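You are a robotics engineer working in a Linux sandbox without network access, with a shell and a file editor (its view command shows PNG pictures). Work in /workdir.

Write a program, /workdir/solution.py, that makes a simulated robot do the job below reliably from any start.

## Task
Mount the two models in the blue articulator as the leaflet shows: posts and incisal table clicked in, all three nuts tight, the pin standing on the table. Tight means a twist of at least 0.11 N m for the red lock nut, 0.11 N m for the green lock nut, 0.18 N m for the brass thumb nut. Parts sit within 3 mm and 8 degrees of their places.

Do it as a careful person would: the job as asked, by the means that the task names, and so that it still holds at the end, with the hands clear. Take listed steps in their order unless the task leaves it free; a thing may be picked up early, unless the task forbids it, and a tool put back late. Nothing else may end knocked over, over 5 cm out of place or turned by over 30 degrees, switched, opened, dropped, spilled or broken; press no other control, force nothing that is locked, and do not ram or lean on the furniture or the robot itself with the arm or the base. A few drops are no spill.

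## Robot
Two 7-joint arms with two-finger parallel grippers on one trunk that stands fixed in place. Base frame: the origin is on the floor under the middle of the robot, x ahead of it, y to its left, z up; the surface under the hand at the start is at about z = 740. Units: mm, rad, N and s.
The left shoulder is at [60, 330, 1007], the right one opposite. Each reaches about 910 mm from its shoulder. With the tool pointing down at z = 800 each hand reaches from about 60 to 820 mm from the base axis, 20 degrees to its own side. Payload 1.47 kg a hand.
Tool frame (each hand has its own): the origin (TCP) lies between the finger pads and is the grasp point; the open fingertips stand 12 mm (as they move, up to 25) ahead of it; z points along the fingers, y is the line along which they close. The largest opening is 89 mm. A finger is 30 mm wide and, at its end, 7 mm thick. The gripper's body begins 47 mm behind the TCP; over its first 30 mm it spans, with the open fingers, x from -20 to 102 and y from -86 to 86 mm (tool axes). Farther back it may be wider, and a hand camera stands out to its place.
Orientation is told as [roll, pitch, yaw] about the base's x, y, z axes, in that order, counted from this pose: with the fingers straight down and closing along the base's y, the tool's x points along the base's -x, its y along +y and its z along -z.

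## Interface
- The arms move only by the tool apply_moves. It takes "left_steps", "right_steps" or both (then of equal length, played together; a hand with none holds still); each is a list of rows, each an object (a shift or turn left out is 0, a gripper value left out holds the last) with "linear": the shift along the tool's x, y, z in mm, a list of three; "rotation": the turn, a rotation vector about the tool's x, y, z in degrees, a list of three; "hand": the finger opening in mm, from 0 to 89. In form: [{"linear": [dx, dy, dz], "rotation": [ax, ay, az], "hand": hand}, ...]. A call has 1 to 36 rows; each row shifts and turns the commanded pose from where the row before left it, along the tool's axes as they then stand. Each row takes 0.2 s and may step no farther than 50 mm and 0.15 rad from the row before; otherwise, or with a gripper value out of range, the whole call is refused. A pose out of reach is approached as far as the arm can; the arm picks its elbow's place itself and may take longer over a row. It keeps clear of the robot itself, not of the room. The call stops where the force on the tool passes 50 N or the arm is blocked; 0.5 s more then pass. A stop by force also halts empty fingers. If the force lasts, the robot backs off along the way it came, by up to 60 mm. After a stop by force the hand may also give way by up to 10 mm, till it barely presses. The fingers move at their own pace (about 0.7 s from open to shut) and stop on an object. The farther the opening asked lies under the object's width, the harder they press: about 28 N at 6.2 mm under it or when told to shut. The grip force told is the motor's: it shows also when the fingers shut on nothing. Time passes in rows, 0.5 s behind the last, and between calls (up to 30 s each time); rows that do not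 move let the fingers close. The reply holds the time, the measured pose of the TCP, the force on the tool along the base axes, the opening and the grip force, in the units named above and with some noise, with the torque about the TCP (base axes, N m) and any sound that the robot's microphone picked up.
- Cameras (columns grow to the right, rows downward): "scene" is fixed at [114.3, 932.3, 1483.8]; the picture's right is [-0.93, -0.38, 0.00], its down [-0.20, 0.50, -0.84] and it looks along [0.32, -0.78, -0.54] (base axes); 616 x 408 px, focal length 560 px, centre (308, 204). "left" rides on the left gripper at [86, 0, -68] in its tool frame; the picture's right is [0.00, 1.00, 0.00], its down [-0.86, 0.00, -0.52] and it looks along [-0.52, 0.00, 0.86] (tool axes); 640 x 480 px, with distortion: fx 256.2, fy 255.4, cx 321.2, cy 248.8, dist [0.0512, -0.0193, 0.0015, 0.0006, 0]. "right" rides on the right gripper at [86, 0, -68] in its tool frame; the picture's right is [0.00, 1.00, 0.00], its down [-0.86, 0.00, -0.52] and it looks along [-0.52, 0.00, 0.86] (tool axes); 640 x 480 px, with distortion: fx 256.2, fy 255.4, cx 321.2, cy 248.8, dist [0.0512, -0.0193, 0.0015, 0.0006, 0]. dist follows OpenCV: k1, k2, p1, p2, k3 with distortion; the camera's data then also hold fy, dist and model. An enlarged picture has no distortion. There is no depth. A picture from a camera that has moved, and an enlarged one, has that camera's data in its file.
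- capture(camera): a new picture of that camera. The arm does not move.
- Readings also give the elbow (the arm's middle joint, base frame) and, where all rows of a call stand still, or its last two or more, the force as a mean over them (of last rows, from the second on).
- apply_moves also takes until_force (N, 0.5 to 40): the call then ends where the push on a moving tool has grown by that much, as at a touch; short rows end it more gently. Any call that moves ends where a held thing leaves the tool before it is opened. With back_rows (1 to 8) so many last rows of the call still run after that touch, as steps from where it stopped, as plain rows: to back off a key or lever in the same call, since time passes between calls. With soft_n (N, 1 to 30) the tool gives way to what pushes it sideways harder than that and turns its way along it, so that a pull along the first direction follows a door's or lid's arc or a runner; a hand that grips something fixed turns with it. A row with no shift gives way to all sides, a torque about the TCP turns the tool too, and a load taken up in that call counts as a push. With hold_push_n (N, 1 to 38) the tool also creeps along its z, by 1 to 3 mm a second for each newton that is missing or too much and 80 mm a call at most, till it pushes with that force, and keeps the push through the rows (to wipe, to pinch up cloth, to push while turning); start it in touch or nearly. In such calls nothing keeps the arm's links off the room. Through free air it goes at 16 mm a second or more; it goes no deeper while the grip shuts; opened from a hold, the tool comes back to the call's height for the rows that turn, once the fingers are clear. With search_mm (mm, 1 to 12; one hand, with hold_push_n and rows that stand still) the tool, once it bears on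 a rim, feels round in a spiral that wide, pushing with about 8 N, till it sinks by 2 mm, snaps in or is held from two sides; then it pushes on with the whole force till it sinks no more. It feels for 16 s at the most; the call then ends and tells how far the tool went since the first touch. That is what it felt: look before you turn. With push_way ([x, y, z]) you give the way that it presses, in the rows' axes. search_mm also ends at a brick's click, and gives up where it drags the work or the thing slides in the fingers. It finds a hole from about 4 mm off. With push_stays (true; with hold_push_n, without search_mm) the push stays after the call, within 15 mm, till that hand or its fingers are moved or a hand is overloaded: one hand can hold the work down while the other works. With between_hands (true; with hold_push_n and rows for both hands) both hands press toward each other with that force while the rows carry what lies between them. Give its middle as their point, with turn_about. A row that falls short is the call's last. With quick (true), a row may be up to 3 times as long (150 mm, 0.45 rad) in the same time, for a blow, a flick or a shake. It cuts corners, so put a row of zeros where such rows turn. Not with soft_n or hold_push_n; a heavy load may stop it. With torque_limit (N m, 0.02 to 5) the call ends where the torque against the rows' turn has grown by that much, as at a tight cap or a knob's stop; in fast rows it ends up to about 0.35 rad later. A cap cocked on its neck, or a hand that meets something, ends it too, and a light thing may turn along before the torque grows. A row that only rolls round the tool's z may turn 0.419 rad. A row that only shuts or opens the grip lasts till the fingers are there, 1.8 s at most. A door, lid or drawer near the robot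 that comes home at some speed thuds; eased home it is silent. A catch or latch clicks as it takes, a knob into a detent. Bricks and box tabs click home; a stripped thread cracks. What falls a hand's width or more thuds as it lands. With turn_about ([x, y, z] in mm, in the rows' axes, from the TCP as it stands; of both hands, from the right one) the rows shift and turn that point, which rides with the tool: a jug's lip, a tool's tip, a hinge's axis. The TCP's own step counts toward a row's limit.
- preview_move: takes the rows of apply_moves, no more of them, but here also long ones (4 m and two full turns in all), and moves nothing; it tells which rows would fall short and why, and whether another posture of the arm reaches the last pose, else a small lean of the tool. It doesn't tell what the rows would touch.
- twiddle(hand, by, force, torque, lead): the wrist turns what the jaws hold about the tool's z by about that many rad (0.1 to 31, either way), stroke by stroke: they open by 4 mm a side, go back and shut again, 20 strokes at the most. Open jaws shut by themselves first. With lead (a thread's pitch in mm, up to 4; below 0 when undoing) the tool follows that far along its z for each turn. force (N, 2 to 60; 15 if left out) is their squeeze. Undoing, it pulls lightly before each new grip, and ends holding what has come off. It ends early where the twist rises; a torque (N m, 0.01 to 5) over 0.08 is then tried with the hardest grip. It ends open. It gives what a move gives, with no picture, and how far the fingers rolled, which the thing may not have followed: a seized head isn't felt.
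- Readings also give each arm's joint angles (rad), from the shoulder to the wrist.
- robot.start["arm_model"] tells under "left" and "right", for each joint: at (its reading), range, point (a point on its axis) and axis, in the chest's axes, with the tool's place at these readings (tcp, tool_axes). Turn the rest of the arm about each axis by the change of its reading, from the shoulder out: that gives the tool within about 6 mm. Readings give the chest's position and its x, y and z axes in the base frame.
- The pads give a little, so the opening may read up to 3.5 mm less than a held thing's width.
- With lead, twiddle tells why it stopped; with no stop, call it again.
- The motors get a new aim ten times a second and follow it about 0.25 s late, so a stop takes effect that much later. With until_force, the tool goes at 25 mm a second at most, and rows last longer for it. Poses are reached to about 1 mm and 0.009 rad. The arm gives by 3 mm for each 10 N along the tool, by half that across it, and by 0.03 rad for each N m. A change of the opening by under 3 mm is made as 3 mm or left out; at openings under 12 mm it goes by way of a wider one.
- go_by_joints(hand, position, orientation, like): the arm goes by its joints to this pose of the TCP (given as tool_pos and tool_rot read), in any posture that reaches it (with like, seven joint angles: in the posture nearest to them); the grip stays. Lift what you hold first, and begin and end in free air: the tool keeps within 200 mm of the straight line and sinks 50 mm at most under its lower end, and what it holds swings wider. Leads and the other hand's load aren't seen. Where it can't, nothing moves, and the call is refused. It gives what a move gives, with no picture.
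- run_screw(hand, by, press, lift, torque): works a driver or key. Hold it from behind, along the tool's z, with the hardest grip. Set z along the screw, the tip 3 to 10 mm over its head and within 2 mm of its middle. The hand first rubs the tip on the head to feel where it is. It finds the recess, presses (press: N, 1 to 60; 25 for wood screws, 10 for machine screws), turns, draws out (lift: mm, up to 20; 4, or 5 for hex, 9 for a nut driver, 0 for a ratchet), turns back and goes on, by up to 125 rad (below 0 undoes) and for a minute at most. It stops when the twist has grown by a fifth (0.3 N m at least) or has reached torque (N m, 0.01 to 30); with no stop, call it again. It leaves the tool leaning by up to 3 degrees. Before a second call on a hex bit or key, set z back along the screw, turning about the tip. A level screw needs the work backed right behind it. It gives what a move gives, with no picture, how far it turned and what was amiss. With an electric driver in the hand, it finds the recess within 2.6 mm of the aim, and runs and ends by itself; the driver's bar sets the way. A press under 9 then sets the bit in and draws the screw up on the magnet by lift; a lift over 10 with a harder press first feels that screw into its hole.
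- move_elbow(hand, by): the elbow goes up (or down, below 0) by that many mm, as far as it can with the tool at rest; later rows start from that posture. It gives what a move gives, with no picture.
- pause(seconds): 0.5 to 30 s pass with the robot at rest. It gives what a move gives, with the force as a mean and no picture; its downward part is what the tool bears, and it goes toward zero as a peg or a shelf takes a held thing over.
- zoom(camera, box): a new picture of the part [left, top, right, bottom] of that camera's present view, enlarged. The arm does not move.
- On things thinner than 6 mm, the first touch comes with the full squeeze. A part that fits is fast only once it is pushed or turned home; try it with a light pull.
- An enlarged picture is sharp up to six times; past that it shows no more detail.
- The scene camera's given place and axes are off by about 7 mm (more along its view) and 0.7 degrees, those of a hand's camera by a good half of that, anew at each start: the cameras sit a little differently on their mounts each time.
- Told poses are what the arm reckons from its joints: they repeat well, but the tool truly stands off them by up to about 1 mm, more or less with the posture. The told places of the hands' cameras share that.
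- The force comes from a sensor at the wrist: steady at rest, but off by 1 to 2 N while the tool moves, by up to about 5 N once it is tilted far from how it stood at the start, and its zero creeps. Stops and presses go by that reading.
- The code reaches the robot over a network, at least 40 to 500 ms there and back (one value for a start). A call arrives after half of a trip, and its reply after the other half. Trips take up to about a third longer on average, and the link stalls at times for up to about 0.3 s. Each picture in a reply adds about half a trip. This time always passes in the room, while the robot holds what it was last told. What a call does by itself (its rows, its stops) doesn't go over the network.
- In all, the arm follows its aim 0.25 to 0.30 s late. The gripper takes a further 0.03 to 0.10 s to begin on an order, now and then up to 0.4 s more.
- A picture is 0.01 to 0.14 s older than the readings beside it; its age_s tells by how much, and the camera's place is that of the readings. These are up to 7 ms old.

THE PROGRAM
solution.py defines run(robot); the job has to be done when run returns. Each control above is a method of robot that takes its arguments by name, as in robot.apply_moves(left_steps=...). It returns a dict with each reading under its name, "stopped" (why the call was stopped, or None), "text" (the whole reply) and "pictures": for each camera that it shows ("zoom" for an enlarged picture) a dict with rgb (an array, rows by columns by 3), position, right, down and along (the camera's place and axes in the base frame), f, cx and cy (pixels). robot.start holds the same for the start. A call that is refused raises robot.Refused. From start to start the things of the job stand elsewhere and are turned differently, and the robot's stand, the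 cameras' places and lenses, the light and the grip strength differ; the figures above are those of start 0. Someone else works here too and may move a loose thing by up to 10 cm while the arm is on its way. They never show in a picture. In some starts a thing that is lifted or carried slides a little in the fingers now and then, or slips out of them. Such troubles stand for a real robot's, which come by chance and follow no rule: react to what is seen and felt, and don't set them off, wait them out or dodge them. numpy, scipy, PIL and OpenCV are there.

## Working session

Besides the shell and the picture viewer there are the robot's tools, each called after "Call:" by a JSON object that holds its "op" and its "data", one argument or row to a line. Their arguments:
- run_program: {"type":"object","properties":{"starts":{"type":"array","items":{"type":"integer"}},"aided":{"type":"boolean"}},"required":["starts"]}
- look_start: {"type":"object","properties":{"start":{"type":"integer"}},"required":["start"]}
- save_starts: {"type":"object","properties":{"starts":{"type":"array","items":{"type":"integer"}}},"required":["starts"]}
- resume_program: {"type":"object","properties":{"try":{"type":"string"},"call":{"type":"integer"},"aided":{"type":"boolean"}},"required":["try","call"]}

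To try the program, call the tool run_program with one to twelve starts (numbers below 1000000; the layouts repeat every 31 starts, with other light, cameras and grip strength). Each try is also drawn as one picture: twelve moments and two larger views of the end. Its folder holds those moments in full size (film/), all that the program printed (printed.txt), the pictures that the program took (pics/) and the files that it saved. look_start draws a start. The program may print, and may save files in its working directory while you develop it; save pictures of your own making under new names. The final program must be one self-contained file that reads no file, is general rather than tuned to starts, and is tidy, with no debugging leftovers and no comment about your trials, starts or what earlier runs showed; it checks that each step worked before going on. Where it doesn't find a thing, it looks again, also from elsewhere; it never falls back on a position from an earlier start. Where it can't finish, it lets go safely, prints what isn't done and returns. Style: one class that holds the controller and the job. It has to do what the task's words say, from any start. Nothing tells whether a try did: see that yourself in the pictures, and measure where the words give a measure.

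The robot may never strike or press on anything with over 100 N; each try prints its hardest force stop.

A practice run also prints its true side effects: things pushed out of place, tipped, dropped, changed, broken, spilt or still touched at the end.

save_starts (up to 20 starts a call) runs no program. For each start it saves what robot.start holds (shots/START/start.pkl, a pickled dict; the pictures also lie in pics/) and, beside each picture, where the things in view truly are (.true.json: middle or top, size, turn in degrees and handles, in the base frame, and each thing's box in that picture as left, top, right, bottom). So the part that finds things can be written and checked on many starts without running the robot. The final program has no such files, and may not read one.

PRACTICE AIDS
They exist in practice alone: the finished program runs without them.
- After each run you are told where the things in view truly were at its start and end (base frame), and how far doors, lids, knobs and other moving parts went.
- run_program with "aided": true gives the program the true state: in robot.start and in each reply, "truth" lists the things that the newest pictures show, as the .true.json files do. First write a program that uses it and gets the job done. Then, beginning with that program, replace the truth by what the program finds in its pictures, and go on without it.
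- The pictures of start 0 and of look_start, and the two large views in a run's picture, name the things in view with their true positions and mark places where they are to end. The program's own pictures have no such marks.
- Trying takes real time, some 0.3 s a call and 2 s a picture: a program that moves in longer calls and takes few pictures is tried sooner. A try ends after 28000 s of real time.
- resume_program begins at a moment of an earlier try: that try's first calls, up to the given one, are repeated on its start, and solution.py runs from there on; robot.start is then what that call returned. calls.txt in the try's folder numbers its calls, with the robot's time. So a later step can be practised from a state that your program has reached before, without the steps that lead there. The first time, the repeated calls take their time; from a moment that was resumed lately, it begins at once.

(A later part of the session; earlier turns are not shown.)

```bash
cd /workdir; sed -n 420,700p src/c_job.py
```

```text
    # ------------------------------------------------------------ choosing a grasp

    def awkwardness(self, hand, T, opening, lift, cloud):
        """What speaks against gripping or letting go at this pose, coming from above; inf if it can't be done."""
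        lean, (tips, body) = lean_of(T @ DOWN) / DEG, heights(T, opening)
        if lean > 80 or tips < 0.3 or body < 3:
            return np.inf
        slack, wrist = min(self.slack(hand, T), self.slack(hand, raised(T, lift))), abs(self.wrist(hand, T) / DEG - 166)
        if slack < 0 or wrist > 156 - max(0.0, lean - 25):
            return np.inf
        cloud = cloud[cloud[:, 2] > TABLE + min(tips, body) - 2]
        free = min(body + 10, *(hand_clearance(raised(T, h), opening, cloud) for h in (0, 8, 20, lift)))
        if free < 1.5:
            return np.inf
        return lean / 2 + 0.25 * max(0.0, lean - 48) + 60 / free + 30 / (slack + 8) + 0.15 * max(0.0, wrist - 125)

    def best_target(self, name, hand, hold, G, targets, cloud, limit=np.inf):
        """The cost and pose of the best target for a part in the grasp G, if one comes under the limit."""
        p, best = self.parts[name], (limit, None)
        for target in targets:
            cost = drawback(p, target)
            if cost < best[0]:
                cost += self.awkwardness(hand, target @ G, hold.gape - 1, max(40, p.entry + 8), cloud)
                best = (cost, target) if cost < best[0] else best
        return best

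    def plan(self, name, source, targets, ways, limit=np.inf):
        """The handiest hand, and of the ways a hold and grasp, for taking a part from its source to one of the targets."""
        clouds = [self.obstacles() if tumbled(source) else self.obstacles(name),
                  self.obstacles(name, *self.mounted * (name == 'frame'))]
        near = [cloud[np.linalg.norm(cloud[:, :2] - T[:2, 3], axis=1) < 340] for cloud, T in zip(clouds, [source] + targets)]
        best = None
        for (hold, G), hand in product(ways, SIDE):
            cost = (hand in self.parked) + 0.7 * min(gap(self.aim[hand], source @ G)[1], 1.0)
            opening, least = hold.width + 11 if tumbled(source) else hold.gape + 4, lean_of(source @ G @ DOWN) / DEG / 2
            cost += self.awkwardness(hand, source @ G, opening, 40, near[0]) if cost + least < limit else np.inf
            if cost < limit:
                cost += 30 * sum(np.dot(gap(source @ G, T), [1, 60]) < 16 for T in self.misses)
                more, target = self.best_target(name, hand, hold, squared(hold, G), targets, near[1], limit - cost)
                if target is not None:
                    limit = cost + more
                    best = SimpleNamespace(cost=limit, name=name, hand=hand, hold=hold, grasp=G, opening=opening, target=target)
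        return best

    def seats(self, name):
        """All the poses that count as a part's seat."""
        fold = self.parts[name].fold or 12
        return [self.where['frame'] @ self.parts[name].seat @ flat(yaw=2 * np.pi * k / fold) for k in range(fold)]

    def nearest_seat(self, name):
        return min(self.seats(name), key=lambda T: gap(T, self.where[name])[1])

    def plan_mounting(self, name):
        """A grasp that takes a part straight to its seat. Of parts that lie tumbled, only tall ones go that way."""
        p, source = self.parts[name], self.where[name]
        if not tumbled(source):
            return self.plan(name, source, self.seats(name), grasps(p.grips, p.tilt))
        ways = [(hold, G) for hold in (p.grips + p.spare) * p.tall for hold, G in pinches(hold, source)
                if lean_of(G @ DOWN) < (p.tilt + 9) * DEG]
        return self.plan(name, source, self.seats(name), ways)

    def plan_righting(self, name):
        """The grasp and the landing at a free place that bring a tumbled part nearest to upright."""
        p, source, best = self.parts[name], self.where[name], None
        for spots, hold in product(islice(self.clearings(name), 4), p.grips + p.spare):
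            ways = pinches(hold, source)
            best = ways and self.plan(name, source, landings(p, hold, spots), ways, best.cost if best else np.inf) or best
        return best

    def plan_moving(self, name, shun):
        """A grasp and a free place for a part: clear of the shunned points, or else one to mount it from."""
        p = self.parts[name]
        for spots in self.clearings(name, shun):
            if not len(shun):
                spots = [T for T in spots if self.plan(name, T, self.seats(name), grasps(p.grips, 0))]
            plan = spots and self.plan(name, self.where[name], spots, grasps(p.grips + p.spare, 44))
            if plan:
                return plan
        return None

    def plan_nudge(self, name):
        """The hand, its first pose and the shift of a push with shut fingers that takes a part into the open."""
        points, others = apply(self.where[name], self.parts[name].model.cloud), self.obstacles(name)
        middle, cloud = points.mean(0), self.obstacles()
        beneath = (cKDTree(points[:, :2]).query(others[:, :2])[0] < 2) & (others[:, 2] < middle[2])
        level = others[beneath, 2].max(initial=TABLE) + 2
        walls, ground = cKDTree(others[others[:, 2] > level]), cKDTree(others[:, :2])
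        tightest = min(3.0, walls.query(points)[0].min() - 1)

        def merit(shift):
            room = ground.query((points + shift)[:, :2])[0].min()
            reach = max(self.slack(hand, tool_pose(middle + shift + (0, 0, 50), 0)) for hand in SIDE)
            return min(room, 45) + min(reach, 20) - 0.1 * np.linalg.norm(shift)

        shifts = np.concatenate([circle(length, corners=18) for length in (35, 60, 85)]) @ np.eye(2, 3)
        for shift in sorted(shifts, key=merit, reverse=True):
            if min(walls.query(points + t * shift)[0].min() for t in np.linspace(0, 1, 20)) < tightest:
                continue
            offers = []
            for yaw, tilt in product(range(0, 360, 20), (0, 20, -20, 40, -40)):
                T = tool_pose(middle, yaw * DEG, tilt * DEG) @ pose((np.sign(tilt) * 12, 0, -fingertip(0)))
                T = raised(T, level - TABLE - heights(T, 0)[0])
                while min(hand_clearance(raised(T, h), 0, points) for h in (0, 8, 20)) < 4:
                    T = pose(-3 * unit(shift)) @ T
                offers += [(self.awkwardness(hand, T, 0, 40, cloud), hand, T) for hand in SIDE]
            for cost, hand, T in sorted(offers, key=lambda offer: offer[0])[:12]:
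                if cost + sum(self.awkwardness(hand, pose(t * shift) @ T, 0, 40, others) for t in (0.33, 0.67, 1)) < np.inf:
                    return hand, T, shift
        raise RuntimeError(f'cannot get hold of the {name}')

    def clearings(self, name, shun=()):
        """Free places for a part in easy reach, best first, each as its poses at twelve turns."""
        places = np.array(list(product(range(390, 640, 20), range(-380, 340, 20))), float)
        cloud, m = np.concatenate([self.obstacles(name), *shun]), self.parts[name].model
        room = cKDTree(cloud[:, :2]).query(places)[0] - max(np.linalg.norm(m.corners[:, :2], axis=1).max(), m.middle[2])
        merit = np.where(room > 8, np.minimum(room, 55), -np.inf)
        merit -= 0.08 * np.linalg.norm(places - (480, self.where['frame'][1, 3] / 2), axis=1)
        while np.isfinite(merit.max()):
            place = places[merit.argmax()]
            merit[np.linalg.norm(places - place, axis=1) < 70] = -np.inf
            yield [flat(*place, TABLE, yaw * DEG) for yaw in range(0, 360, 30)]

    # ------------------------------------------------------------ handling

    def push(self, hand, force, **options):
        """Presses straight down for a moment, giving way sideways."""
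        options = options or {'soft_n': 2 if force > 10 else 1}
        return self.play(hand, [], rest=10, hold_push_n=float(np.clip(force + self.bias, 1, 38)),
                         push_way=(-self.aim[hand][2, :3]).tolist(), **options)

    def touch(self, hand, goal, height, force=5):
        """Sinks from a height over the goal till something bears the hand."""
        return (self.approach(hand, goal, height)
                or self.line(hand, raised(goal, -8), 1.5, until_force=force))

    def rise(self, hand, height, **options):
        return self.line(hand, self.within_reach(hand, raised(self.aim[hand], height)), 10, rest=1, **options)

    def pick(self, plan):
        """Looks at the part once more and grips it. Tells if the fingers have it."""
        name, hand, hold = plan.name, plan.hand, plan.hold
        seen, cloud = self.where[name], self.obstacles()
        lookouts = [self.within_reach(hand, raised(seen @ plan.grasp, height)) for height in range(75, 180, 20)]
        self.travel(hand, max(lookouts, key=lambda T: min(12, hand_clearance(T, 89, cloud))), 89)
        if not self.locate(hand, name):
            return False
        goal = self.where[name] @ plan.grasp
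        if np.dot(gap(seen, self.where[name]), [1, 40]) > 8 or self.slack(hand, raised(goal, 40)) < -5:
            return False
        self.grip(hand, plan.opening)
        self.fly(hand, raised(goal, 40))
        if not self.line(hand, goal, 5, until_force=6, rest=1):
            self.grip(hand, 0)
            if -5 < self.opening(hand) - hold.width < 2.5:
                self.held = SimpleNamespace(name=name, hand=hand, hold=hold, source=self.where.pop(name))
                self.held.pose = inv(squared(hold, inv(self.held.source) @ self.tool(hand)))
                self.racked.discard(name)
                return True
            self.grip(hand, plan.opening)
        self.misses.append(goal)
        self.shaken |= name in ORDER and self.near_frame(name, 45)
        self.rise(hand, 60)
        return False

    def still_held(self):
        """Tells if the part is between the fingers. If it has gone, it is looked for."""
        name, hand = self.held.name, self.held.hand
        if self.opening(hand) < self.held.hold.width - 4:
            self.grip(hand, 0)
        if self.opening(hand) > 3:
            return True
        self.where[name], self.held = upright(self.tool(hand) @ self.held.pose), None
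        self.shaken |= self.near_frame(name, 45)
        self.find(name, fallen=True)
        self.shaken |= self.near_frame(name, 15)
        return False

    def near_frame(self, name, distance):
        frame, points = (apply(self.where[n], self.parts[n].model.cloud)[:, :2] for n in ('frame', name))
        return cKDTree(frame).query(points)[0].min() < distance

    def carry(self, target):
        """Takes the held part over a target and finds how it sits in the fingers. Tells if it is still held."""
        hand, height = self.held.hand, max(55, self.parts[self.held.name].entry + 20)
        if not self.still_held():
            return False
        arrived = self.travel(hand, self.within_reach(hand, raised(target @ inv(self.held.pose), height)))
        if not self.still_held():
            return False
        self.held.sure = self.measure_held(hand) > GOOD and arrived
        return True

    def let_go(self, lift=True):
        name, hand = self.held.name, self.held.hand
        self.where[name] = self.tool(hand) @ self.held.pose
        self.grip(hand, self.held.hold.gape)
        self.held = None
        if lift:
            self.rise(hand, 35)
            self.rise(hand, 35)
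            self.grip(hand, 89)

    def put_down(self, target):
        """Sets the held part on the table, and looks how it has come to rest."""
        name, hand = self.held.name, self.held.hand
        if self.carry(target):
            self.touch(hand, target @ inv(self.held.pose), 8, 4)
            if self.still_held():
                self.let_go()
                if standing(self.where[name]):
                    self.where[name] = upright(self.where[name])
                else:
                    self.find(name, fallen=True)

    def put_back(self):
        """Gets rid of the held part, at a free place."""
        name, hand, hold, cloud = self.held.name, self.held.hand, self.held.hold, self.obstacles()
        offers = [self.best_target(name, hand, hold, inv(self.held.pose), landings(self.parts[name], hold, spots), cloud)
                  for spots in islice(self.clearings(name), 4)]
        self.put_down(min(offers + [(1e6, self.held.source)], key=lambda offer: offer[0])[1])

    def nudge(self, name):
        """Pushes a part that can't be gripped where it lies into the open, and looks how it has come to rest."""
        hand, start, shift = self.plan_nudge(name)
        self.travel(hand, self.within_reach(hand, raised(start, 45)), 0)
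        if not self.approach(hand, start, 2):
            self.line(hand, pose(shift) @ start, 4, until_force=6)
            self.where[name] = pose((self.tool(hand) - start)[:3, 3] * [1, 1, 0]) @ self.where[name]
        self.rise(hand, 45)
        self.find(name, fallen=True)

    def set_aside(self, name, shun=()):
        """Moves a part to a free place, setting it upright as far as the hand can."""
        plan = self.plan_righting(name) if tumbled(self.where[name]) else self.plan_moving(name, shun)
        if not plan and name in self.racked:
            raise RuntimeError(f'cannot get the {name} out of the rack')
        if not plan:
            self.nudge(name)
        elif self.pick(plan):
            self.rise(plan.hand, 40)
            self.put_down(plan.target)

    # ------------------------------------------------------------ bringing the frame within reach

    def workable(self, frame, margin):
        """Tells if a hand can stand straight over each lock nut with the frame at this pose."""
        over = [frame @ self.parts[name].seat @ grasp(self.parts[name].grips[0], 0) for name in ('green nut', 'red nut')]
        return all(max(self.slack(hand, raised(T, 40)) for hand in SIDE) > margin for T in over)

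    def plan_shift(self):
        """The shortest way to a workable pose of the frame: that pose, the ground swept and the parts in the way."""
        frame, outline = self.where['frame'], self.parts['frame'].model.cloud
        outline, best = outline[outline[:, 2] < 3], None
        loose = [name for name in self.where if name not in self.mounted and name not in self.racked and name != 'frame']
        clouds = {name: apply(self.where[name], self.parts[name].model.cloud) for name in loose}
        fixed = cKDTree(np.r_[self.strangers, clouds.pop('rack')][:, :2])
        trees = {name: cKDTree(cloud[:, :2]) for name, cloud in clouds.items()}
        steps = product(range(-150, 1, 5), range(-90, 91, 10), range(-20, 21, 10))
        for cost, (x, y, yaw) in sorted((np.hypot(x, y) + 0.8 * abs(yaw), (x, y, yaw)) for x, y, yaw in steps):
            if best and cost > best[0]:
                break
            goal = pose((x, y, 0)) @ frame @ flat(yaw=yaw * DEG)
            if not self.workable(goal, 5):
                continue
            swept = np.concatenate([apply(T, outline) for T in between(frame, goal, 15) or [goal]])
            if fixed.query(swept[:, :2], distance_upper_bound=14)[0].min() > 14:
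                blockers = [name for name, tree in trees.items() if tree.query(swept[:, :2], distance_upper_bound=14)[0].min() < 14]
                if not best or cost + 30 * len(blockers) < best[0]:
                    best = (cost + 30 * len(blockers), goal, swept, blockers)
        if not best:
            raise RuntimeError('there is no room for the frame within reach')
        return best[1:]

    def shift_frame(self):
        """Slides the frame toward the robot, by a socket or a post, if its lock nuts would be out of reach."""
        for _ in range(10):
            if self.workable(self.where['frame'], -5 if self.mounted else 1) or 'red nut' in self.mounted:
                return
            goal, swept, blockers = self.plan_shift()
            if blockers:
```

```bash
cd /workdir; sed -n 700,924p src/c_job.py; cat src/e_run.py
```

```text
            if blockers:
                self.set_aside(blockers[0], [swept])
                continue
            handles = self.parts['frame'].grips if 'red post' in self.mounted else self.parts['frame'].spare
            plan = self.plan('frame', self.where['frame'], [goal], grasps(handles, 32))
            if not plan:
                break
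            if self.pick(plan):
                self.line(plan.hand, goal @ inv(self.held.pose), 3, rest=2)
                moved, self.where['frame'] = self.tool(plan.hand) @ self.held.pose, self.held.source
                self.grip(plan.hand, plan.hold.width + 10)
                self.held = None
                self.settle('frame', upright(moved))
                self.rise(plan.hand, 75)
                self.grip(plan.hand, 89)
                self.locate(plan.hand, 'frame')
        raise RuntimeError('cannot bring the frame within reach')

    # ------------------------------------------------------------ mounting

    def offset(self, seat):
        """How far the held part stands above its seat, and how far to the side."""
        shift = (inv(seat) @ self.tool(self.held.hand) @ self.held.pose)[:3, 3]
        return shift[2], np.hypot(*shift[:2])

    def true_seat(self, hand, name, place):
        """A part's seat, shifted as far as the part that it goes onto stands off its own."""
        seat, base = self.where['frame'] @ place, BASES.get(name)
        if not base:
            return seat
        T, score, _ = self.measure(hand, base, self.where[base], 3, 3 * DEG, (0.6, 0.01))
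        if score > GOOD + 0.1:
            self.where[base] = T
        point = raised(seat, self.parts[name].snug - 4)[:3, 3]
        shift = apply(self.where[base] @ inv(self.nearest_seat(base)), point) - point
        return pose(np.clip(shift, -3, 3) * [1, 1, 0]) @ seat

    def set_in(self, plan):
        """Lowers the held part into its seat. Tells if it went down as far as it should; if not, it is put back."""
        name, hand, p = plan.name, plan.hand, self.parts[plan.name]
        place, force = inv(self.where['frame']) @ plan.target, 3 if name in THREADS or name == 'pin' else 8
        for attempt in range(6):
            if not self.carry(self.where['frame'] @ place):
                return False
            if not self.locate(hand, 'frame'):
                continue
            seat = self.true_seat(hand, name, place)
            goal, highest = seat @ inv(self.held.pose), p.rest + (3 if name in THREADS else 1.2 + 0.2 * attempt)
            if not self.held.sure or self.slack(hand, raised(goal, p.entry + 6)) < -5:
                break
            self.touch(hand, goal, p.snug)
            if not self.still_held():
                return False
            if self.offset(seat)[1] > 6:
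                self.rise(hand, 20)
                break
            self.push(hand, force)
            crosswise = name == 'white plate' and 2.5 < self.offset(seat)[0] < 6.5
            if self.offset(seat)[0] > highest + 1 and not crosswise and (attempt and name != 'pin' or name in POSTS):
                self.push(hand, 10, search_mm=4)
                self.push(hand, force)
            if not self.still_held():
                return False
            high, aside = self.offset(seat)
            if p.rest * (name not in CLICKS) - 2 < high < highest and aside < 3.5:
                return True
            self.rise(hand, p.entry + 10 - min(high, p.entry))
            if crosswise:
                place = min((place @ flat(yaw=way * np.pi / 2) for way in (-1, 1)),
                            key=lambda T: abs(self.wrist(hand, self.where['frame'] @ T @ inv(self.held.pose)) - 165 * DEG))
        self.put_back()
        return False

    def feel_top(self, name, top):
        """Sets nearly shut fingers on a face of a mounted part. Returns the hand, and the pose for a seated part."""
        face, cloud = self.where['frame'] @ self.parts[name].seat, self.obstacles(name)
        poses = [face @ tool_pose((0, 0, top + fingertip(8)), turn * DEG) for turn in (90, 270)]
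        hand, goal = min(product(SIDE, poses), key=lambda way: self.awkwardness(*way, 8, 30, cloud) + 5 * (way[0] in self.parked)
                         + gap(self.aim[way[0]], way[1])[1])
        self.travel(hand, self.within_reach(hand, raised(goal, 45)))
        self.grip(hand, 8)
        self.touch(hand, goal, 16)
        return hand, goal

    def press_home(self, name):
        """Presses a part from above, harder and harder, till it clicks."""
        for _ in range(3):
            if self.snapped:
                break
            hand, _ = self.feel_top(name, CLICKS[name])
            for force in (12, 22, 31, 38, 38):
                if not self.snapped:
                    self.push(hand, force)
            self.push(hand, 1, soft_n=2)
            self.grip(hand, 14)
            self.rise(hand, 35)
            self.rise(hand, 35, grip=89)
            self.locate(hand, 'frame')
        return self.snapped

    def roll(self, hand, angle, step, **options):
        turns = np.linspace(0, angle, int(abs(angle) / step) + 2)[1:]
        return self.play(hand, [self.aim[hand] @ flat(yaw=turn) for turn in turns], **options)

    def tighten(self, hand, name):
        """Runs a nut down its stud and gives it its twist. Tells if it is then down and tight."""
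        (pitch, twist), hold = THREADS[name], self.parts[name].grips[0]
        nut = (self.where['frame'] @ self.parts[name].seat)[:3, 3]
        height = self.where[name][2, 3] + hold.floor + fingertip(hold.width)
        axis = tool_pose((*nut[:2], height), self.bearing(hand, nut) + SIDE[hand] * 165 * DEG)
        if hand in self.parked or self.tool(hand)[2, 3] > height + 30:
            self.travel(hand, raised(axis, 35))
        self.grip(hand, hold.width + 14)
        self.play(hand, self.route(hand, axis, 0, 0), rest=2)
        self.grip(hand, 0)
        self.push(hand, 3)
        for _ in range(4):
            reply = self.note(self.robot.twiddle(hand=hand, by=31, force=15, torque=0.08, lead=pitch))
            self.aim[hand] = self.tool(hand)
            if reply['stopped'] or self.aim[hand][2, 3] < height - self.parts[name].rest - 2:
                break
        tight = False
        for _ in range(4):
            self.grip(hand, hold.width + 12)
            self.roll(hand, -0.9, 0.2)
            self.grip(hand, 0)
            self.push(hand, 8, soft_n=2)
            tight = 'torque' in str(self.roll(hand, 0.87, 0.025, hold_push_n=8, torque_limit=twist))
            if tight:
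                break
        self.grip(hand, hold.width + 12)
        self.rise(hand, 35)
        self.rise(hand, 35, grip=89)
        self.locate(hand, 'frame')
        hand, goal = self.feel_top(name, 14.2)
        high = self.tool(hand)[2, 3] - goal[2, 3]
        self.where[name] = raised(self.nearest_seat(name), np.clip(high, 0, 12))
        self.rise(hand, 35)
        self.rise(hand, 35, grip=89)
        return tight and abs(high) < 3.2

    def sits(self, name):
        """Tells if a part is seen in its seat, level and true to within its leeway, in mm and degrees."""
        hand = next(hand for hand in SIDE if hand not in self.parked)
        self.locate(hand, 'frame')
        seat, leeway = self.nearest_seat(name), self.leeway[name]
        T, score, _ = self.measure(hand, name, seat, 4, doubt=(1.5, 0.02))
        if score < FAIR:
            self.where[name] = seat
            return not self.shaken
        (distance, angle), self.where[name] = gap(T, seat), T
        return distance < leeway and lean_of(T) < leeway * DEG and angle < 2 * leeway * DEG

    def review(self):
        """After a fall near the frame: clears it of strays, then checks that the top of its stack is in place."""
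        strays = [name for name in ORDER if name not in self.mounted and self.near_frame(name, 2)]
        if strays:
            return self.set_aside(strays[-1])
        for name in [name for name in STACK if name in self.mounted][-1:]:
            seat = self.nearest_seat(name)
            hand = max(SIDE, key=lambda hand: self.slack(hand, tool_pose(seat[:3, 3], 0)))
            next(self.go_round(hand, apply(seat, self.parts[name].model.corners), 200), None)
            if not self.sits(name) and not THREADS.keys() & self.mounted:
                self.mounted.remove(name)
                return self.find(name, fallen=True)
        self.shaken = False

    def install(self, name):
        """Tries once to take a part to its seat and to fasten it there."""
        self.shift_frame()
        plan = self.plan_mounting(name)
        if not plan:
            return self.set_aside(name)
        if not self.pick(plan):
            return
        self.snapped = False
        self.rise(plan.hand, 40)
        if not self.set_in(plan):
            return
        self.let_go(lift=name not in THREADS)
        if name in THREADS and not (self.tighten(plan.hand, name) or self.tighten(plan.hand, name)):
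            raise RuntimeError(f'the {name} does not tighten')
        if name in CLICKS and not self.press_home(name):
            raise RuntimeError(f'the {name} does not click in')
        if self.sits(name) or name in CLICKS or name in THREADS:
            self.mounted.append(name)
        self.leeway[name] = min(3.5, self.leeway[name] + 0.4)

    def assemble(self):
        """Mounts the parts in the leaflet's order."""
        attempts = dict.fromkeys(ORDER, 0)
        while len(self.mounted) < len(ORDER):
            name = next(name for name in ORDER if name not in self.mounted)
            attempts[name] += 1
            if attempts[name] > 14:
                raise RuntimeError(f'the {name} does not go into its seat')
            if self.shaken:
                self.review()
            else:
                self.install(name)

    def prepare(self):
        """Finds the frame, calibrates both cameras on it, and then finds all the rest."""
        for hand in SIDE:
            self.park(hand)
        self.map_table(['frame'])
        for hand in SIDE:
            for attempt in range(3):
                if self.calibrate(hand):
                    break
                self.survey(['frame'])
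        self.map_table([name for name in self.parts if name not in RACKED])

    def run(self):
        try:
            self.prepare()
            self.assemble()
            print('All parts are mounted.')
        except Exception as trouble:
            print(f'Stopped: {trouble}. Not done:', ', '.join(name for name in ORDER if name not in self.mounted))
        with suppress(RuntimeError, self.robot.Refused):
            if self.held:
                self.put_back()
        for hand in SIDE:
            self.park(hand)


def run(robot):
    Articulator(robot).run()
```

```bash
cd /workdir; cat src/b_parts.py; cat src/d_dev.py; cat dev/x.py; cat dev/full.py
```

```text
# ---------------------------------------------------------------- the parts
# Each part's origin lies under its axis or key, y points to the articulator's back, z up.

def frame_model():
    solids = [solid(mirrored([(17.2, -78.7), (35.4, -21.9), (60.8, 35.1), (60.8, 65.75)], [5.9] * 4), 0, 12, show='ts'),
              solid(box(11.9, 11.9, 0, -62), 12, 18, box(9.8, 9.8, 0, -62))]
    for side in (-1, 1):
        solids += [solid(box(22.8, 22.8, 46 * side, 50, 2.9), 12, 20.9),
                   solid(box(14.7, 14.7, 46 * side, 50), 4, 20.9, cut=True, show='t'),
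                   solid(circle(2.75, 19 * side, 0, 16), 12, 15, show='sb'),
                   solid(circle(2.75, 19 * side, 0, 16), 15, 17.1, circle(1.45, 19 * side, 0, 16), show='t')]
    return model(*solids)


def key(z):
    return solid(box(23.8, 9.8), z, z + 4.4, box(20.9, 6.9), weight=1.5)


def cast_outline():
    half = [(13.7, -24.7), (24.5, -13.3), (30.8, 2.3), (30.8, 25.7)]
    return rounded([(0, -28.0)] + half + [(-x, y) for x, y in half[::-1]], [6, 6, 6, 6, 2, 2, 6, 6, 6])


def teeth(z0, z1, show):
    row = [(2.6, -20.5, 4.2, 5.3, 5), (7.4, -18.9, 4.6, 5.1, 25), (12.1, -15.3, 5.5, 6.0, 45),
           (16.4, -11.1, 5.8, 6.7, 55), (19.3, -5.4, 5.6, 7.1, 68), (21.9, 2.7, 8.7, 9.1, 78),
           (23.4, 11.8, 7.6, 8.9, 85)]
    return [solid(box(w, d, radius=0.42 * min(w, d)), z0, z1, show=show, weight=0.3,
                  at=flat(side * x, y, 0, side * turn * DEG)) for x, y, w, d, turn in row for side in (-1, 1)]


def arch_band(half_width):
    half = np.array([(8.4, -18.6), (15.45, -12.3), (20.65, -2), (23.2, 10), (24, 20.15)])
    line = np.r_[half[::-1] * [-1, 1], [(0, -20.6)], half]
    s = np.r_[0, np.cumsum(np.linalg.norm(np.diff(line, axis=0), axis=1))]
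    curve, t = CubicSpline(s, line), np.linspace(0, s[-1], 45)
    out = half_width * unit(curve(t, 1))[:, ::-1] * [1, -1]
    return np.r_[curve(t) + out, (curve(t) - out)[::-1]]


def arm_model():
    outline = mirrored([(11.5, -72), (16.9, -19.4), (16.9, 18.65), (33.9, 42.85), (33.9, 54.9)], [4, 0, 0, 4, 4])
    axles = [solid(circle(4, corners=24), 33.9, 55.8, show='ts', at=pose((0, 49.8, 4), (0, side * np.pi / 2, 0)),
                   weight=0.5) for side in (-1, 1)]
    return model(solid(outline, 0, 8, show='ts'), solid(box(13, 13), 0, 8, cut=True, show='t'),
                 solid(circle(8, 0, -62, 28), 8, 16.2), solid(circle(4.9, 0, -62, 20), 0, 16.2, cut=True, show='t'),
                 *axles)


def stud(radius, z0, z1, y=0.0):
    return [solid(circle(radius, 0, y, 20), z0, z1 - 1.7, show='bs'),
            solid(circle(radius, 0, y, 20), z1 - 1.7, z1, circle(radius - 1, 0, y, 20), show='t')]


def post_model():
    return model(solid(box(13.7, 13.7), 0, 62.2, show='bs'), solid(box(13.8, 25.7, 0, 3.1), 62.2, 72.5, show='bs'),
                 solid(box(13.8, 5.2, 0, -7.15), 72.5, 81.8, box(13.8, 4, 0, -7.1)),
                 solid(box(13.8, 11.4, 0, 10.25), 72.5, 81.8, box(13.8, 10, 0, 10.2)), *stud(2.5, 81.8, 94, 10.2))


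def nut_model(radius, bore):
    return model(solid(circle(radius), 0, 3, show='bs'), solid(circle(radius - 1.5), 3, 5, show=''),
                 solid(circle(radius - 0.1), 5, 14, show='s'), solid(circle(radius - 0.65), 13, 14.2, show='t'),
                 solid(circle(bore, corners=20), 0, 14.2, cut=True, show='t', weight=2),
                 solid(circle(bore + 0.4, corners=20), 0, 0.5, cut=True, show='b', weight=2))


def holds(turns, width, floor, depth, x=0.0, y=0.0, gape=None):
    """Ways to grip a part: across this width at x, y, with the pads covering it from floor to floor + depth.

    Opened to gape, the fingers pass over the part.
    """
    return [SimpleNamespace(turn=turn * DEG, width=width, floor=floor, depth=depth, middle=(x, y, floor + depth / 2),
                            gape=gape or width + 8) for turn in turns]


def part(shape, fold, colour, seat=None, grips=(), spare=(), entry=9, snug=None, tilt=16, rest=0.0):
    """A part looks the same at fold turns (0: any), and belongs at seat in the frame.

    It is set in with one of its grips, the hand leaning by tilt degrees at most; spare grips serve to move it about.
    On its way in it may touch from the height entry on, and has little play from snug on.
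    Until it is fastened it stands rest above its seat. Of a tall part only the head has its colour.
    """
    tall = bool(shape.high[2] > 60)
    return SimpleNamespace(model=shape, fold=fold, colour=colour, seat=seat, grips=list(grips), spare=list(spare),
                           entry=entry, snug=snug or entry, tilt=tilt, rest=rest, tall=tall,
                           head=shape.cloud[(shape.cloud[:, 2] > 62 * tall) & (shape.cloud[:, 2] < 86)].mean(0))


def make_parts():
    anyhow, across, along = range(0, 360, 15), (90, 270), (0, 180)
    post, lock_nut = post_model(), nut_model(12.4, 2.86)
    black = model(solid(circle(26), 0, 7.9), key(7.9),
                  *(solid(circle(3.4, x, 0, 20), 0, 7.9, cut=True, show='t', weight=1.5) for x in (-19, 19)))
    white = model(solid(circle(26), 0, 8), solid(box(12, 12), 8, 14.5, box(10, 10), weight=1.5), *stud(3, 14.5, 30.1))
    record = model(solid(arch_band(8), 0, 8.2), solid(arch_band(4.75), 5.7, 8.2, arch_band(6.25), cut=True, show='tb',
                                                      weight=0.4))
    pin = model(solid(circle(1, corners=20), 0, 5, circle(3, corners=20), show='s'),
                solid(circle(3, corners=20), 5, 72.4, show='s'), solid(circle(6.9, corners=28), 72.4, 85.7, weight=2.5))
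    sockets = [h for x in (-46, 46) for h in holds(across + along, 22.8, 13.5, 7.4, x, 50)]
    posts = [h for x in (-46, 46) for h in holds(across, 13.8, 40, 20, x, 50)]
    stem = holds(across, 13.8, 47, 30, y=1)
    shaft = [h for z in (0, 28) for h in holds(across, 13.7, z, 28) + holds(along, 13.7, z, 28, gape=40)]
    shaft += holds(along, 25.7, 62, 16, y=3.1)
    corners = holds((40, 220), 63, 1.3, 7, -7.5, -1.5) + holds((140, 320), 63, 1.3, 7, 7.5, -1.5)
    return {
        'frame': part(frame_model(), 1, 'blue', grips=posts, spare=sockets),
        'rack': part(model(solid(box(140, 44, radius=4), 0, 24.1, show='ts')), 2, 'white'),
        'black plate': part(black, 2, 'black', flat(z=12), holds(anyhow, 52, 1.5, 6.5)),
        'incisal table': part(model(solid(box(27.8, 27.8, radius=3.8), 0, 14.9)), 4, 'black', flat(0, -62, 12),
                              holds(across + along, 27.8, 2.5, 12), entry=10, rest=1),
        'lower model': part(model(solid(cast_outline(), 0, 11.1), *teeth(11.1, 21.7, 't')), 1, 'yellow', flat(z=20.5),
                            holds(across, 61.6, 1.5, 9.5, y=11), holds(along, 53, 1.5, 9.5, y=-0.9)),
        'bite record': part(record, 1, 'purple', flat(z=40.3), holds(across, 63.5, 1.3, 7, y=11), corners),
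        'upper model': part(model(solid(cast_outline(), 12.5, 23.2), key(23.2), *teeth(0, 12.5, '')), 1, 'mint',
                            flat(z=45.7), holds(across, 61.6, 12, 11, y=11), holds(along, 53, 12, 11, y=-0.9)),
        'white plate': part(white, 4, 'white', flat(z=69.1), holds(anyhow, 52, 1.5, 6.5), tilt=0),
        'green post': part(post, 1, 'green', flat(46, 50, 4), stem, shaft, entry=24, tilt=40, rest=1.8),
        'red post': part(post, 1, 'red', flat(-46, 50, 4), stem, shaft, entry=24, tilt=40, rest=1.8),
        'upper arm': part(arm_model(), 1, 'blue', flat(z=76.5), holds(across, 33.8, 1.3, 6.7, y=3),
                          holds((0, 30, 150, 180, 210, 330), 16, 9.3, 6.9, y=-62), entry=27, snug=11, rest=0.4),
        'green nut': part(lock_nut, 0, 'green', flat(46, 60.2, 85.8), holds(anyhow, 24.8, 4, 10), entry=18, tilt=0, rest=4.7),
        'red nut': part(lock_nut, 0, 'red', flat(-46, 60.2, 85.8), holds(anyhow, 24.8, 4, 10), entry=18, tilt=0, rest=4.7),
        'brass nut': part(nut_model(13.9, 3.37), 0, 'yellow', flat(z=84.5), holds(anyhow, 27.8, 4, 10), entry=20, tilt=0,
                          rest=6.3),
        'pin': part(pin, 0, 'black', flat(0, -62, 27), holds(anyhow, 13.8, 71.5, 14),
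                    [h for z in (8, 34) for h in holds(anyhow, 6, z, 24, gape=22)], entry=72, tilt=40, rest=0.4),
    }


ORDER = ('black plate', 'incisal table', 'lower model', 'bite record', 'upper model', 'white plate', 'green post',
         'red post', 'upper arm', 'green nut', 'red nut', 'brass nut', 'pin')
STACK = ('black plate', 'lower model', 'bite record', 'upper model', 'white plate', 'upper arm')
POSTS = ('green post', 'red post')
RACKED = {'green post': flat(-52, 0, 6.4), 'red post': flat(0, 0, 6.4), 'pin': flat(48, 0, 6.4)}
MOUTH = model(solid(box(15, 15), 16.7, 17.7))  # of a post's hole in the rack, which looks like a black thing
BASES = {'upper arm': 'white plate', 'green nut': 'green post', 'red nut': 'red post', 'brass nut': 'white plate',
         'pin': 'upper arm'}
CLICKS = {'incisal table': 14.9, 'green post': 81.8, 'red post': 81.8}  # the height of the face to press on
THREADS = {'green nut': (0.8, 0.2), 'red nut': (0.8, 0.2), 'brass nut': (1.0, 0.27)}  # pitch, and twist in N m


# ---------------------------------------------------------------- the hands

SIDE = {'left': 1, 'right': -1}
DOWN = np.diag([-1.0, 1, -1, 1])
MOUNT = np.array([[0, -0.8563, -0.5165, 86], [1, 0, 0, 0], [0, -0.5165, 0.8563, -68], [0, 0, 0, 1.0]])


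def tool_pose(position, yaw, tilt=0.0):
    """Fingers down, then tilted toward the camera's side; at yaw 0 that side faces the robot."""
    return flat(*position, yaw) @ pose(turn=(0, tilt, 0)) @ DOWN


def fingertip(opening):
    """How far the fingertips stand ahead of the TCP; they swing on 55 mm links."""
    return np.sqrt(55 ** 2 - (opening / 2 - 9) ** 2) - 30


def hand_boxes(opening):
    """Fingers, knuckles, body, camera and wrist, as low and high corners for the tool's half with y > 0."""
    tip, y = fingertip(opening), opening / 2
    return np.array([[(-15, y, tip - 19), (15, y + 7, tip)],
                     [(-16, y, tip - 42), (16, y + 13, tip - 19)],
                     [(-18, y, tip - 55), (18, y + 25, tip - 42)],
                     [(-20, 0, -110), (20, y + 42, tip - 55)],
                     [(55, 0, -125), (110, 25, -47)],
                     [(-48, 0, -300), (48, 55, -77)]])


@cache
def finger_model(opening):
    return model(*(solid(box(high[0] - low[0], high[1] - low[1] + 1, 0, side * (low[1] + high[1]) / 2),
                         low[2], high[2] + 0.5) for low, high in hand_boxes(opening)[:3] for side in (-1, 1)))


def hand_clearance(T, opening, cloud):
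    local = apply(inv(T), cloud[(np.abs(cloud[:, :2] - apply(T, (0, 0, -135))[:2]) < 190).all(1)])
    local[:, 1] = np.abs(local[:, 1])
    low, high = hand_boxes(opening).transpose(1, 0, 2)[:, :, None]
    outside = np.maximum(np.maximum(low - local, local - high), 0)
    return np.sqrt((outside ** 2).sum(2).min(initial=1e4))


def heights(T, opening):
    """How far the fingers' rounded ends, and the rest of the hand, stand over the table."""
    low, high = hand_boxes(opening).transpose(1, 0, 2)
    low[:, 1] = -high[:, 1]
    lowest = np.minimum(low * T[2, :3], high * T[2, :3]).sum(1) + T[2, 3] - TABLE
    return lowest[0] + 3 * (abs(T[2, 0]) + abs(T[2, 2]) - 1), lowest[1:].min()


def grasp(hold, tilt):
    """The tool's pose in a part's frame; on a low part the fingers' lowest corner is at the hold's floor."""
    aside = min(10.0, 30 * tilt) if hold.depth < 13 else 0.0
    anchor = (-aside, 0, fingertip(hold.width) - hold.depth / 2)
    T = tool_pose(hold.middle, hold.turn, tilt) @ pose(-np.array(anchor))
    lowest = apply(T, [(x, 0, fingertip(hold.width) - 3) for x in (-12, 12)])[:, 2].min() - 3
    return raised(T, hold.floor - lowest) if hold.depth < 13 else T


def grasps(grips, tilt):
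    return [(hold, grasp(hold, lean * DEG)) for lean in range(0, tilt + 1, 4) for hold in grips]


def pinches(hold, source):
    """Grasps from all sides for a part that lies at source, with the fingers just clear of the table.

    A narrow part may also be taken a little askew.
    """
    tip, found = fingertip(hold.width), []
    for tilt, skew in product(range(-180, 180, 6), (0, -9, 9) if hold.width < 26 else (0,)):
        T = source @ tool_pose(hold.middle, hold.turn, tilt * DEG) @ pose(turn=(skew * DEG, 0, 0))
        if lean_of(T @ DOWN) < 75 * DEG:
            T = T @ pose((np.clip(20 * T[2, 0], -7, 7), 0, 9 - tip))
            T = raised(T, max(0.0, 1 - heights(T, hold.width + 11)[0]))
            x, _, z = apply(inv(T) @ source, hold.middle)
            found += [(hold, inv(source) @ T)] * int(abs(x) < 13 and z < tip - 1.5)
    return found


def squared(hold, G):
    """The grasp G, once the fingers have turned the part square to their pads."""
    return about(G, hold.middle, np.cross(G[:3, 1], flat(yaw=hold.turn)[:3, 1]))


def landings(p, hold, spots):
    """Poses in which a held part touches the table at the spots, upright or tipped about the closing line."""
    axis, found, stands = flat(yaw=hold.turn)[:3, 1], [], p.fold or not p.tall
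    for angle in [0] * bool(stands) + [way * a for a in ((60, 75, 90) if p.tall else range(8, 181, 8)) for way in (-1, 1)]:
        T = pose(turn=axis * angle * DEG) @ pose(-p.model.middle)
        found += [spot @ raised(T, -apply(T, p.model.corners)[:, 2].min()) for spot in spots]
    return found


def drawback(p, T):
    """What speaks against letting go of a part in this pose: a squat one drops onto its base unless it leans far."""
    lean = lean_of(T) / DEG
    if p.tall:
        return 0.0 if lean < 5 else 250 + abs(lean - 90)
    return 0.8 * lean + 100 * np.clip((lean - 58) / 15, 0, 2)


# ================================================================ DEV HARNESS
import pickle, os, time, traceback, warnings
warnings.filterwarnings('ignore','Gimbal')
from PIL import Image
np.set_printoptions(suppress=True, precision=2, linewidth=170)
TRUE={'articulator frame':('frame',(0,-6.5,10.5)),'post rack':('rack',(0,0,12)),'black mounting plate':('black plate',(0,0,6)),'incisal table':('incisal table',(0,0,7.5)),
 'yellow lower model':('lower model',(0,-1,11.5)),'purple bite record':('bite record',(0,-3.8,4)),'green upper model':('upper model',(0,-1,14)),'white mounting plate':('white plate',(0,0,15)),
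 'green post':('green post',(0,3.1,47)),'red post':('red post',(0,3.1,47)),'upper arm':('upper arm',(0,-8.5,8)),'green lock nut':('green nut',(0,0,7)),'red lock nut':('red nut',(0,0,7)),'brass thumb nut':('brass nut',(0,0,7)),'incisal pin':('pin',(0,0,43))}
def true_poses(things):
    return {TRUE[t['name']][0]:flat(*t['centre'],t['yaw']*DEG)@pose(-np.array(TRUE[t['name']][1])) for t in things or [] if t['name'] in TRUE}
def ps(T): return f"{T[:3,3].round(1)} rpy{(Rotation.from_matrix(T[:3,:3]).as_euler('xyz')/DEG).round(1)}"
def log(*a):
    with open('log.txt','a') as f: print(*a,file=f)
class Spy:
    def __init__(s,robot): s.r=robot; s.start=robot.start; s.Refused=robot.Refused; s.n=0; s.truth={}; s.fresh={}; s.loud=False; s.h='right'; s.t=0; s.take(robot.start)
    def take(s,r):
        if r.get('truth'): s.fresh={t['name']:t for t in r['truth']}; s.truth.update(s.fresh)
    def __getattr__(s,k):
        def call(**kw):
            try: r=getattr(s.r,k)(**kw)
            except s.Refused as e: log('REFUSED',k,e); raise
            s.n+=1; s.take(r); s.t=r.get('time_s',s.t)
            if k not in('zoom','capture'):
                extra=[l for l in r['text'].split('\n') if not l.startswith(('left_','right_','chest','time_s','left joints','right joints','truth')) and 'an f, cx' not in l and l!='taken' and not l.startswith('stops so far')]
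                h=s.h=kw.get('hand') or ('left' if 'left_steps' in kw else 'right' if 'right_steps' in kw else s.h)
                line=' '.join(map(str,(f"   #{s.n} t={r.get('time_s')} {h[0]} {k.replace('apply_moves','')}",*[f'{a}={b}' for a,b in kw.items() if 'steps' not in a and a not in('push_way','like','position','orientation','hand')],r.get(h+'_tool_pos'),'F',r.get(h+'_contact_force'),'w',r.get(h+'_grip_width'),'|',' / '.join(extra).replace('the commanded pose now lies on the row','@').split('@')[0].replace('the force on the tool changed by as much as was asked','TOUCH')[:330])))
                with open('all.txt','a') as f: print(line,'M',r.get(h+'_ft_torque'),np.round(r[h+'_joint angles'],1),file=f)
                if extra or s.loud or k=='move_elbow': log(line,*([np.round(r[h+'_joint angles'],1)] if k=='move_elbow' else []))
            return r
        return call
def draw(shot,m,T,name):
    im=np.clip(255*(shot.image/np.percentile(shot.image,99))**.75,0,255).astype(np.uint8)
    for u in project(shot,apply(T,m.points[visible(shot,m,T)]))[0]: cv2.circle(im,tuple(np.round(np.clip(u,-1e4,1e4)*16).astype(int).tolist()),12,(255,255,0),-1,cv2.LINE_AA,4)
    os.makedirs('ov',exist_ok=True); Image.fromarray(im).save(f'ov/{name}.jpg',quality=88)
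class Dev(Articulator):
    def __init__(s,robot,state=None):
        spy=Spy(robot)
        if state:
            d=pickle.load(open(state,'rb')); spy.start={**d['start'],**robot.start,'pictures':d['start']['pictures']}; spy.n=d['n']; spy.truth={**d['truth'],**spy.truth}
        Articulator.__init__(s,spy); s.events=[]
        if state:
            for k,v in d['attrs'].items(): setattr(s,k,v)
            s.racked-=set(s.mounted); s.events=[]
    def save(s,tag):
        attrs={k:v for k,v in s.__dict__.items() if k not in('robot','parts','last_shot')}
        attrs['reading']={k:v for k,v in s.reading.items() if k not in('pictures',)}
        os.makedirs('st',exist_ok=True)
        pickle.dump(dict(attrs=attrs,n=s.robot.n,truth=s.robot.truth,start=s.robot.start),open(f'st/{s.robot.n}.pkl','wb')); log(f'==== {tag}: call {s.robot.n} t={s.reading["time_s"]}')
    def event(s,text): s.events.append(f'#{s.robot.n} {text}'); log('!!',text)
    def shoot(s,*a,**k):
        s.last_shot=shot=Articulator.shoot(s,*a,**k); shot.n=s.robot.n
        os.makedirs('shots',exist_ok=True)
        pickle.dump(dict(shot={k:v for k,v in shot.__dict__.items() if k not in('image','others')},name=(list(a[3:])+[k.get('name')])[0],where=dict(s.where),held=s.held and dict(s.held.__dict__),opening=s.opening(shot.hand),truth=dict(s.robot.truth)),open(f'shots/{shot.n}.pkl','wb'))
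        return shot
    def err(s,name,T):
        t=[t for n,t in s.robot.fresh.items() if n in TRUE and TRUE[n][0]==name]
        if not t: return ''
        t=t[0]; f=s.parts[name].fold
        return f" err{(apply(T,TRUE[t['name']][1])-t['centre']).round(1)}"+(f" {wrap(yaw_of(T)-t['yaw']*DEG,2*np.pi/f)/DEG:.0f}" if f else '')+(f" tilt {t['tilt']}" if t.get('tilt') else '')
    def measure(s,hand,name,guess,*a,**k):
        T,score,shot=r=Articulator.measure(s,hand,name,guess,*a,**k)
        draw(shot,s.parts[name].model,T,f'{shot.n:04d}_{name.replace(" ","_")}')
        log(f'  #{shot.n} measure {name} {score:.2f} {ps(T)} d={(inv(guess)@T)[:3,3].round(1)}{s.err(name,T)}'); return r
    def measure_held(s,hand,*a,**k):
        old=s.held.pose; r=Articulator.measure_held(s,hand,*a,**k); shot=s.last_shot; n=s.held.name
        draw(shot,s.parts[n].model,shot.tool@s.held.pose,f'{shot.n:04d}_held_{n.replace(" ","_")}')
        d,a=gap(old,s.held.pose)
        if d>4 or a>5*DEG or r<0.4: s.event(f'held {n} {r:.2f} {d:.0f}mm {a/DEG:.0f}deg')
        log(f'  #{shot.n} held {n} {r:.2f} change {ps(inv(old)@s.held.pose)} w={s.opening(hand)}{s.err(n,shot.tool@s.held.pose)}'); return r
    def offset(s,seat):
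        r=Articulator.offset(s,seat); t=f'  offset {ps(inv(seat)@s.tool(s.held.hand)@s.held.pose)} F{s.force(s.held.hand)} bias {s.bias}'
        if t!=getattr(s,'_t',''): log(t)
        s._t=t; return r
    def install(s,name):
        s.save(name); return Articulator.install(s,name)
    def pick(s,pl):
        log(f'PICK {pl.name} {pl.hand} lean {lean_of(pl.grasp@DOWN)/DEG:.0f} hand lean {lean_of(s.where[pl.name]@pl.grasp@DOWN)/DEG:.0f} turn {pl.hold.turn/DEG:.0f} cost {pl.cost:.0f}'); r=Articulator.pick(s,pl)
        if not r: s.event('pick failed '+pl.name)
        return r
    def push(s,hand,force,**k):
        if 'search_mm' in k: s.event('search '+str(s.held and s.held.name))
        s.robot.loud=True; r=Articulator.push(s,hand,force,**k); s.robot.loud=False; return r
    def survey(s,names,everywhere=False):
        if not everywhere: s.event(f'survey {names}')
        return Articulator.survey(s,names,everywhere)
    def calibrate(s,hand):
        r=Articulator.calibrate(s,hand); log('CAL',hand,r,ps(inv(MOUNT)@s.mount[hand]))
        if not r: s.event('calibration failed '+hand)
        return r
    def fly(s,hand,goal,*a,**k):
        r=Articulator.fly(s,hand,goal,*a,**k)
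        if not r: s.event(f'fly short {gap(s.tool(hand),goal)[0]:.0f} mm')
        return r
    def set_aside(s,name,*a): s.event('aside '+name); return Articulator.set_aside(s,name,*a)
    def put_back(s,*a): s.event('put back '+s.held.name); return Articulator.put_back(s,*a)
    def plan_shift(s): r=Articulator.plan_shift(s); s.event(f'shift {(r[0]-s.where["frame"])[:2,3].round()} {r[2]}'); return r
    def set_in(s,pl):
        r=Articulator.set_in(s,pl)
        if not r: s.event('set_in failed '+pl.name)
        return r
    def approach(s,hand,goal,height):
        s._miss=[]; s._goal=goal; r=Articulator.approach(s,hand,goal,height); log('  approach',' '.join(s._miss)); s._goal=None; return r
    def touch(s,hand,goal,*a):
        r=Articulator.touch(s,hand,goal,*a); log('  touch',(s.tool(hand)-goal)[:3,3].round(1),f'{gap(s.tool(hand),goal)[1]/DEG:.1f}'); return r
    def line(s,hand,*a,**k):
        r=Articulator.line(s,hand,*a,**k)
        if getattr(s,'_goal',None) is not None: s._miss.append('%.1f,%.1f'%tuple((s.tool(hand)-s._goal)[:2,3]))
        return r
    def sits(s,name):
        r=Articulator.sits(s,name)
        if not r: s.event('does not sit '+name)
        return r
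    def hunt(s,name,place):
        s.save('hunt '+name); t=time.time(); r=Articulator.hunt(s,name,place); T=s.where[name]
        s.event(f'hunt {name} {r} lean {lean_of(T)/DEG:.0f}'); log(f'  hunted {ps(T)} {s.err(name,T)} real {time.time()-t:.0f}'); return r
    def review(s): s.event('review'); return Articulator.review(s)
    def put_down(s,T): log('  PUT DOWN',ps(T),f'lean {lean_of(T)/DEG:.0f} hand lean {lean_of(T@inv(s.held.pose)@DOWN)/DEG:.0f}'); return Articulator.put_down(s,T)
    def feel_top(s,name,top):
        h,G=r=Articulator.feel_top(s,name,top); log('  top felt',name,ps(inv(G)@s.tool(h))); return r
    def go(s,job=None):
        t=time.time()
        try: (job or s.run)()
        except Exception: print(traceback.format_exc()[-900:])
        print(f't={s.robot.t} real={time.time()-t:.0f} calls={s.robot.n};','; '.join(s.events)[:700])
_fit=fit_any_way
def fit_any_way(shots,m,*a):
    T,score=r=_fit(shots,m,*a); log(f'  #{shots[0].n} any way {len(shots)} shots {score:.2f} {ps(T)} from {a[-1].round()}')
    for sh in shots: draw(sh,m,T,f'{sh.n:04d}_any')
    return r
def run(robot):
    d=Dev(robot,'/workdir/runs/029_start71/st/523.pkl'); print(robot.start['left_tool_pos'],robot.start['right_tool_pos'],robot.start['left_grip_width'])
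    def job():
        d.find('green nut',True)
        for k in range(8):
            if 'green nut' in d.mounted: break
            d.review() if d.shaken else d.install('green nut')
    d.go(job)
def run(robot):
    Dev(robot).go()
```

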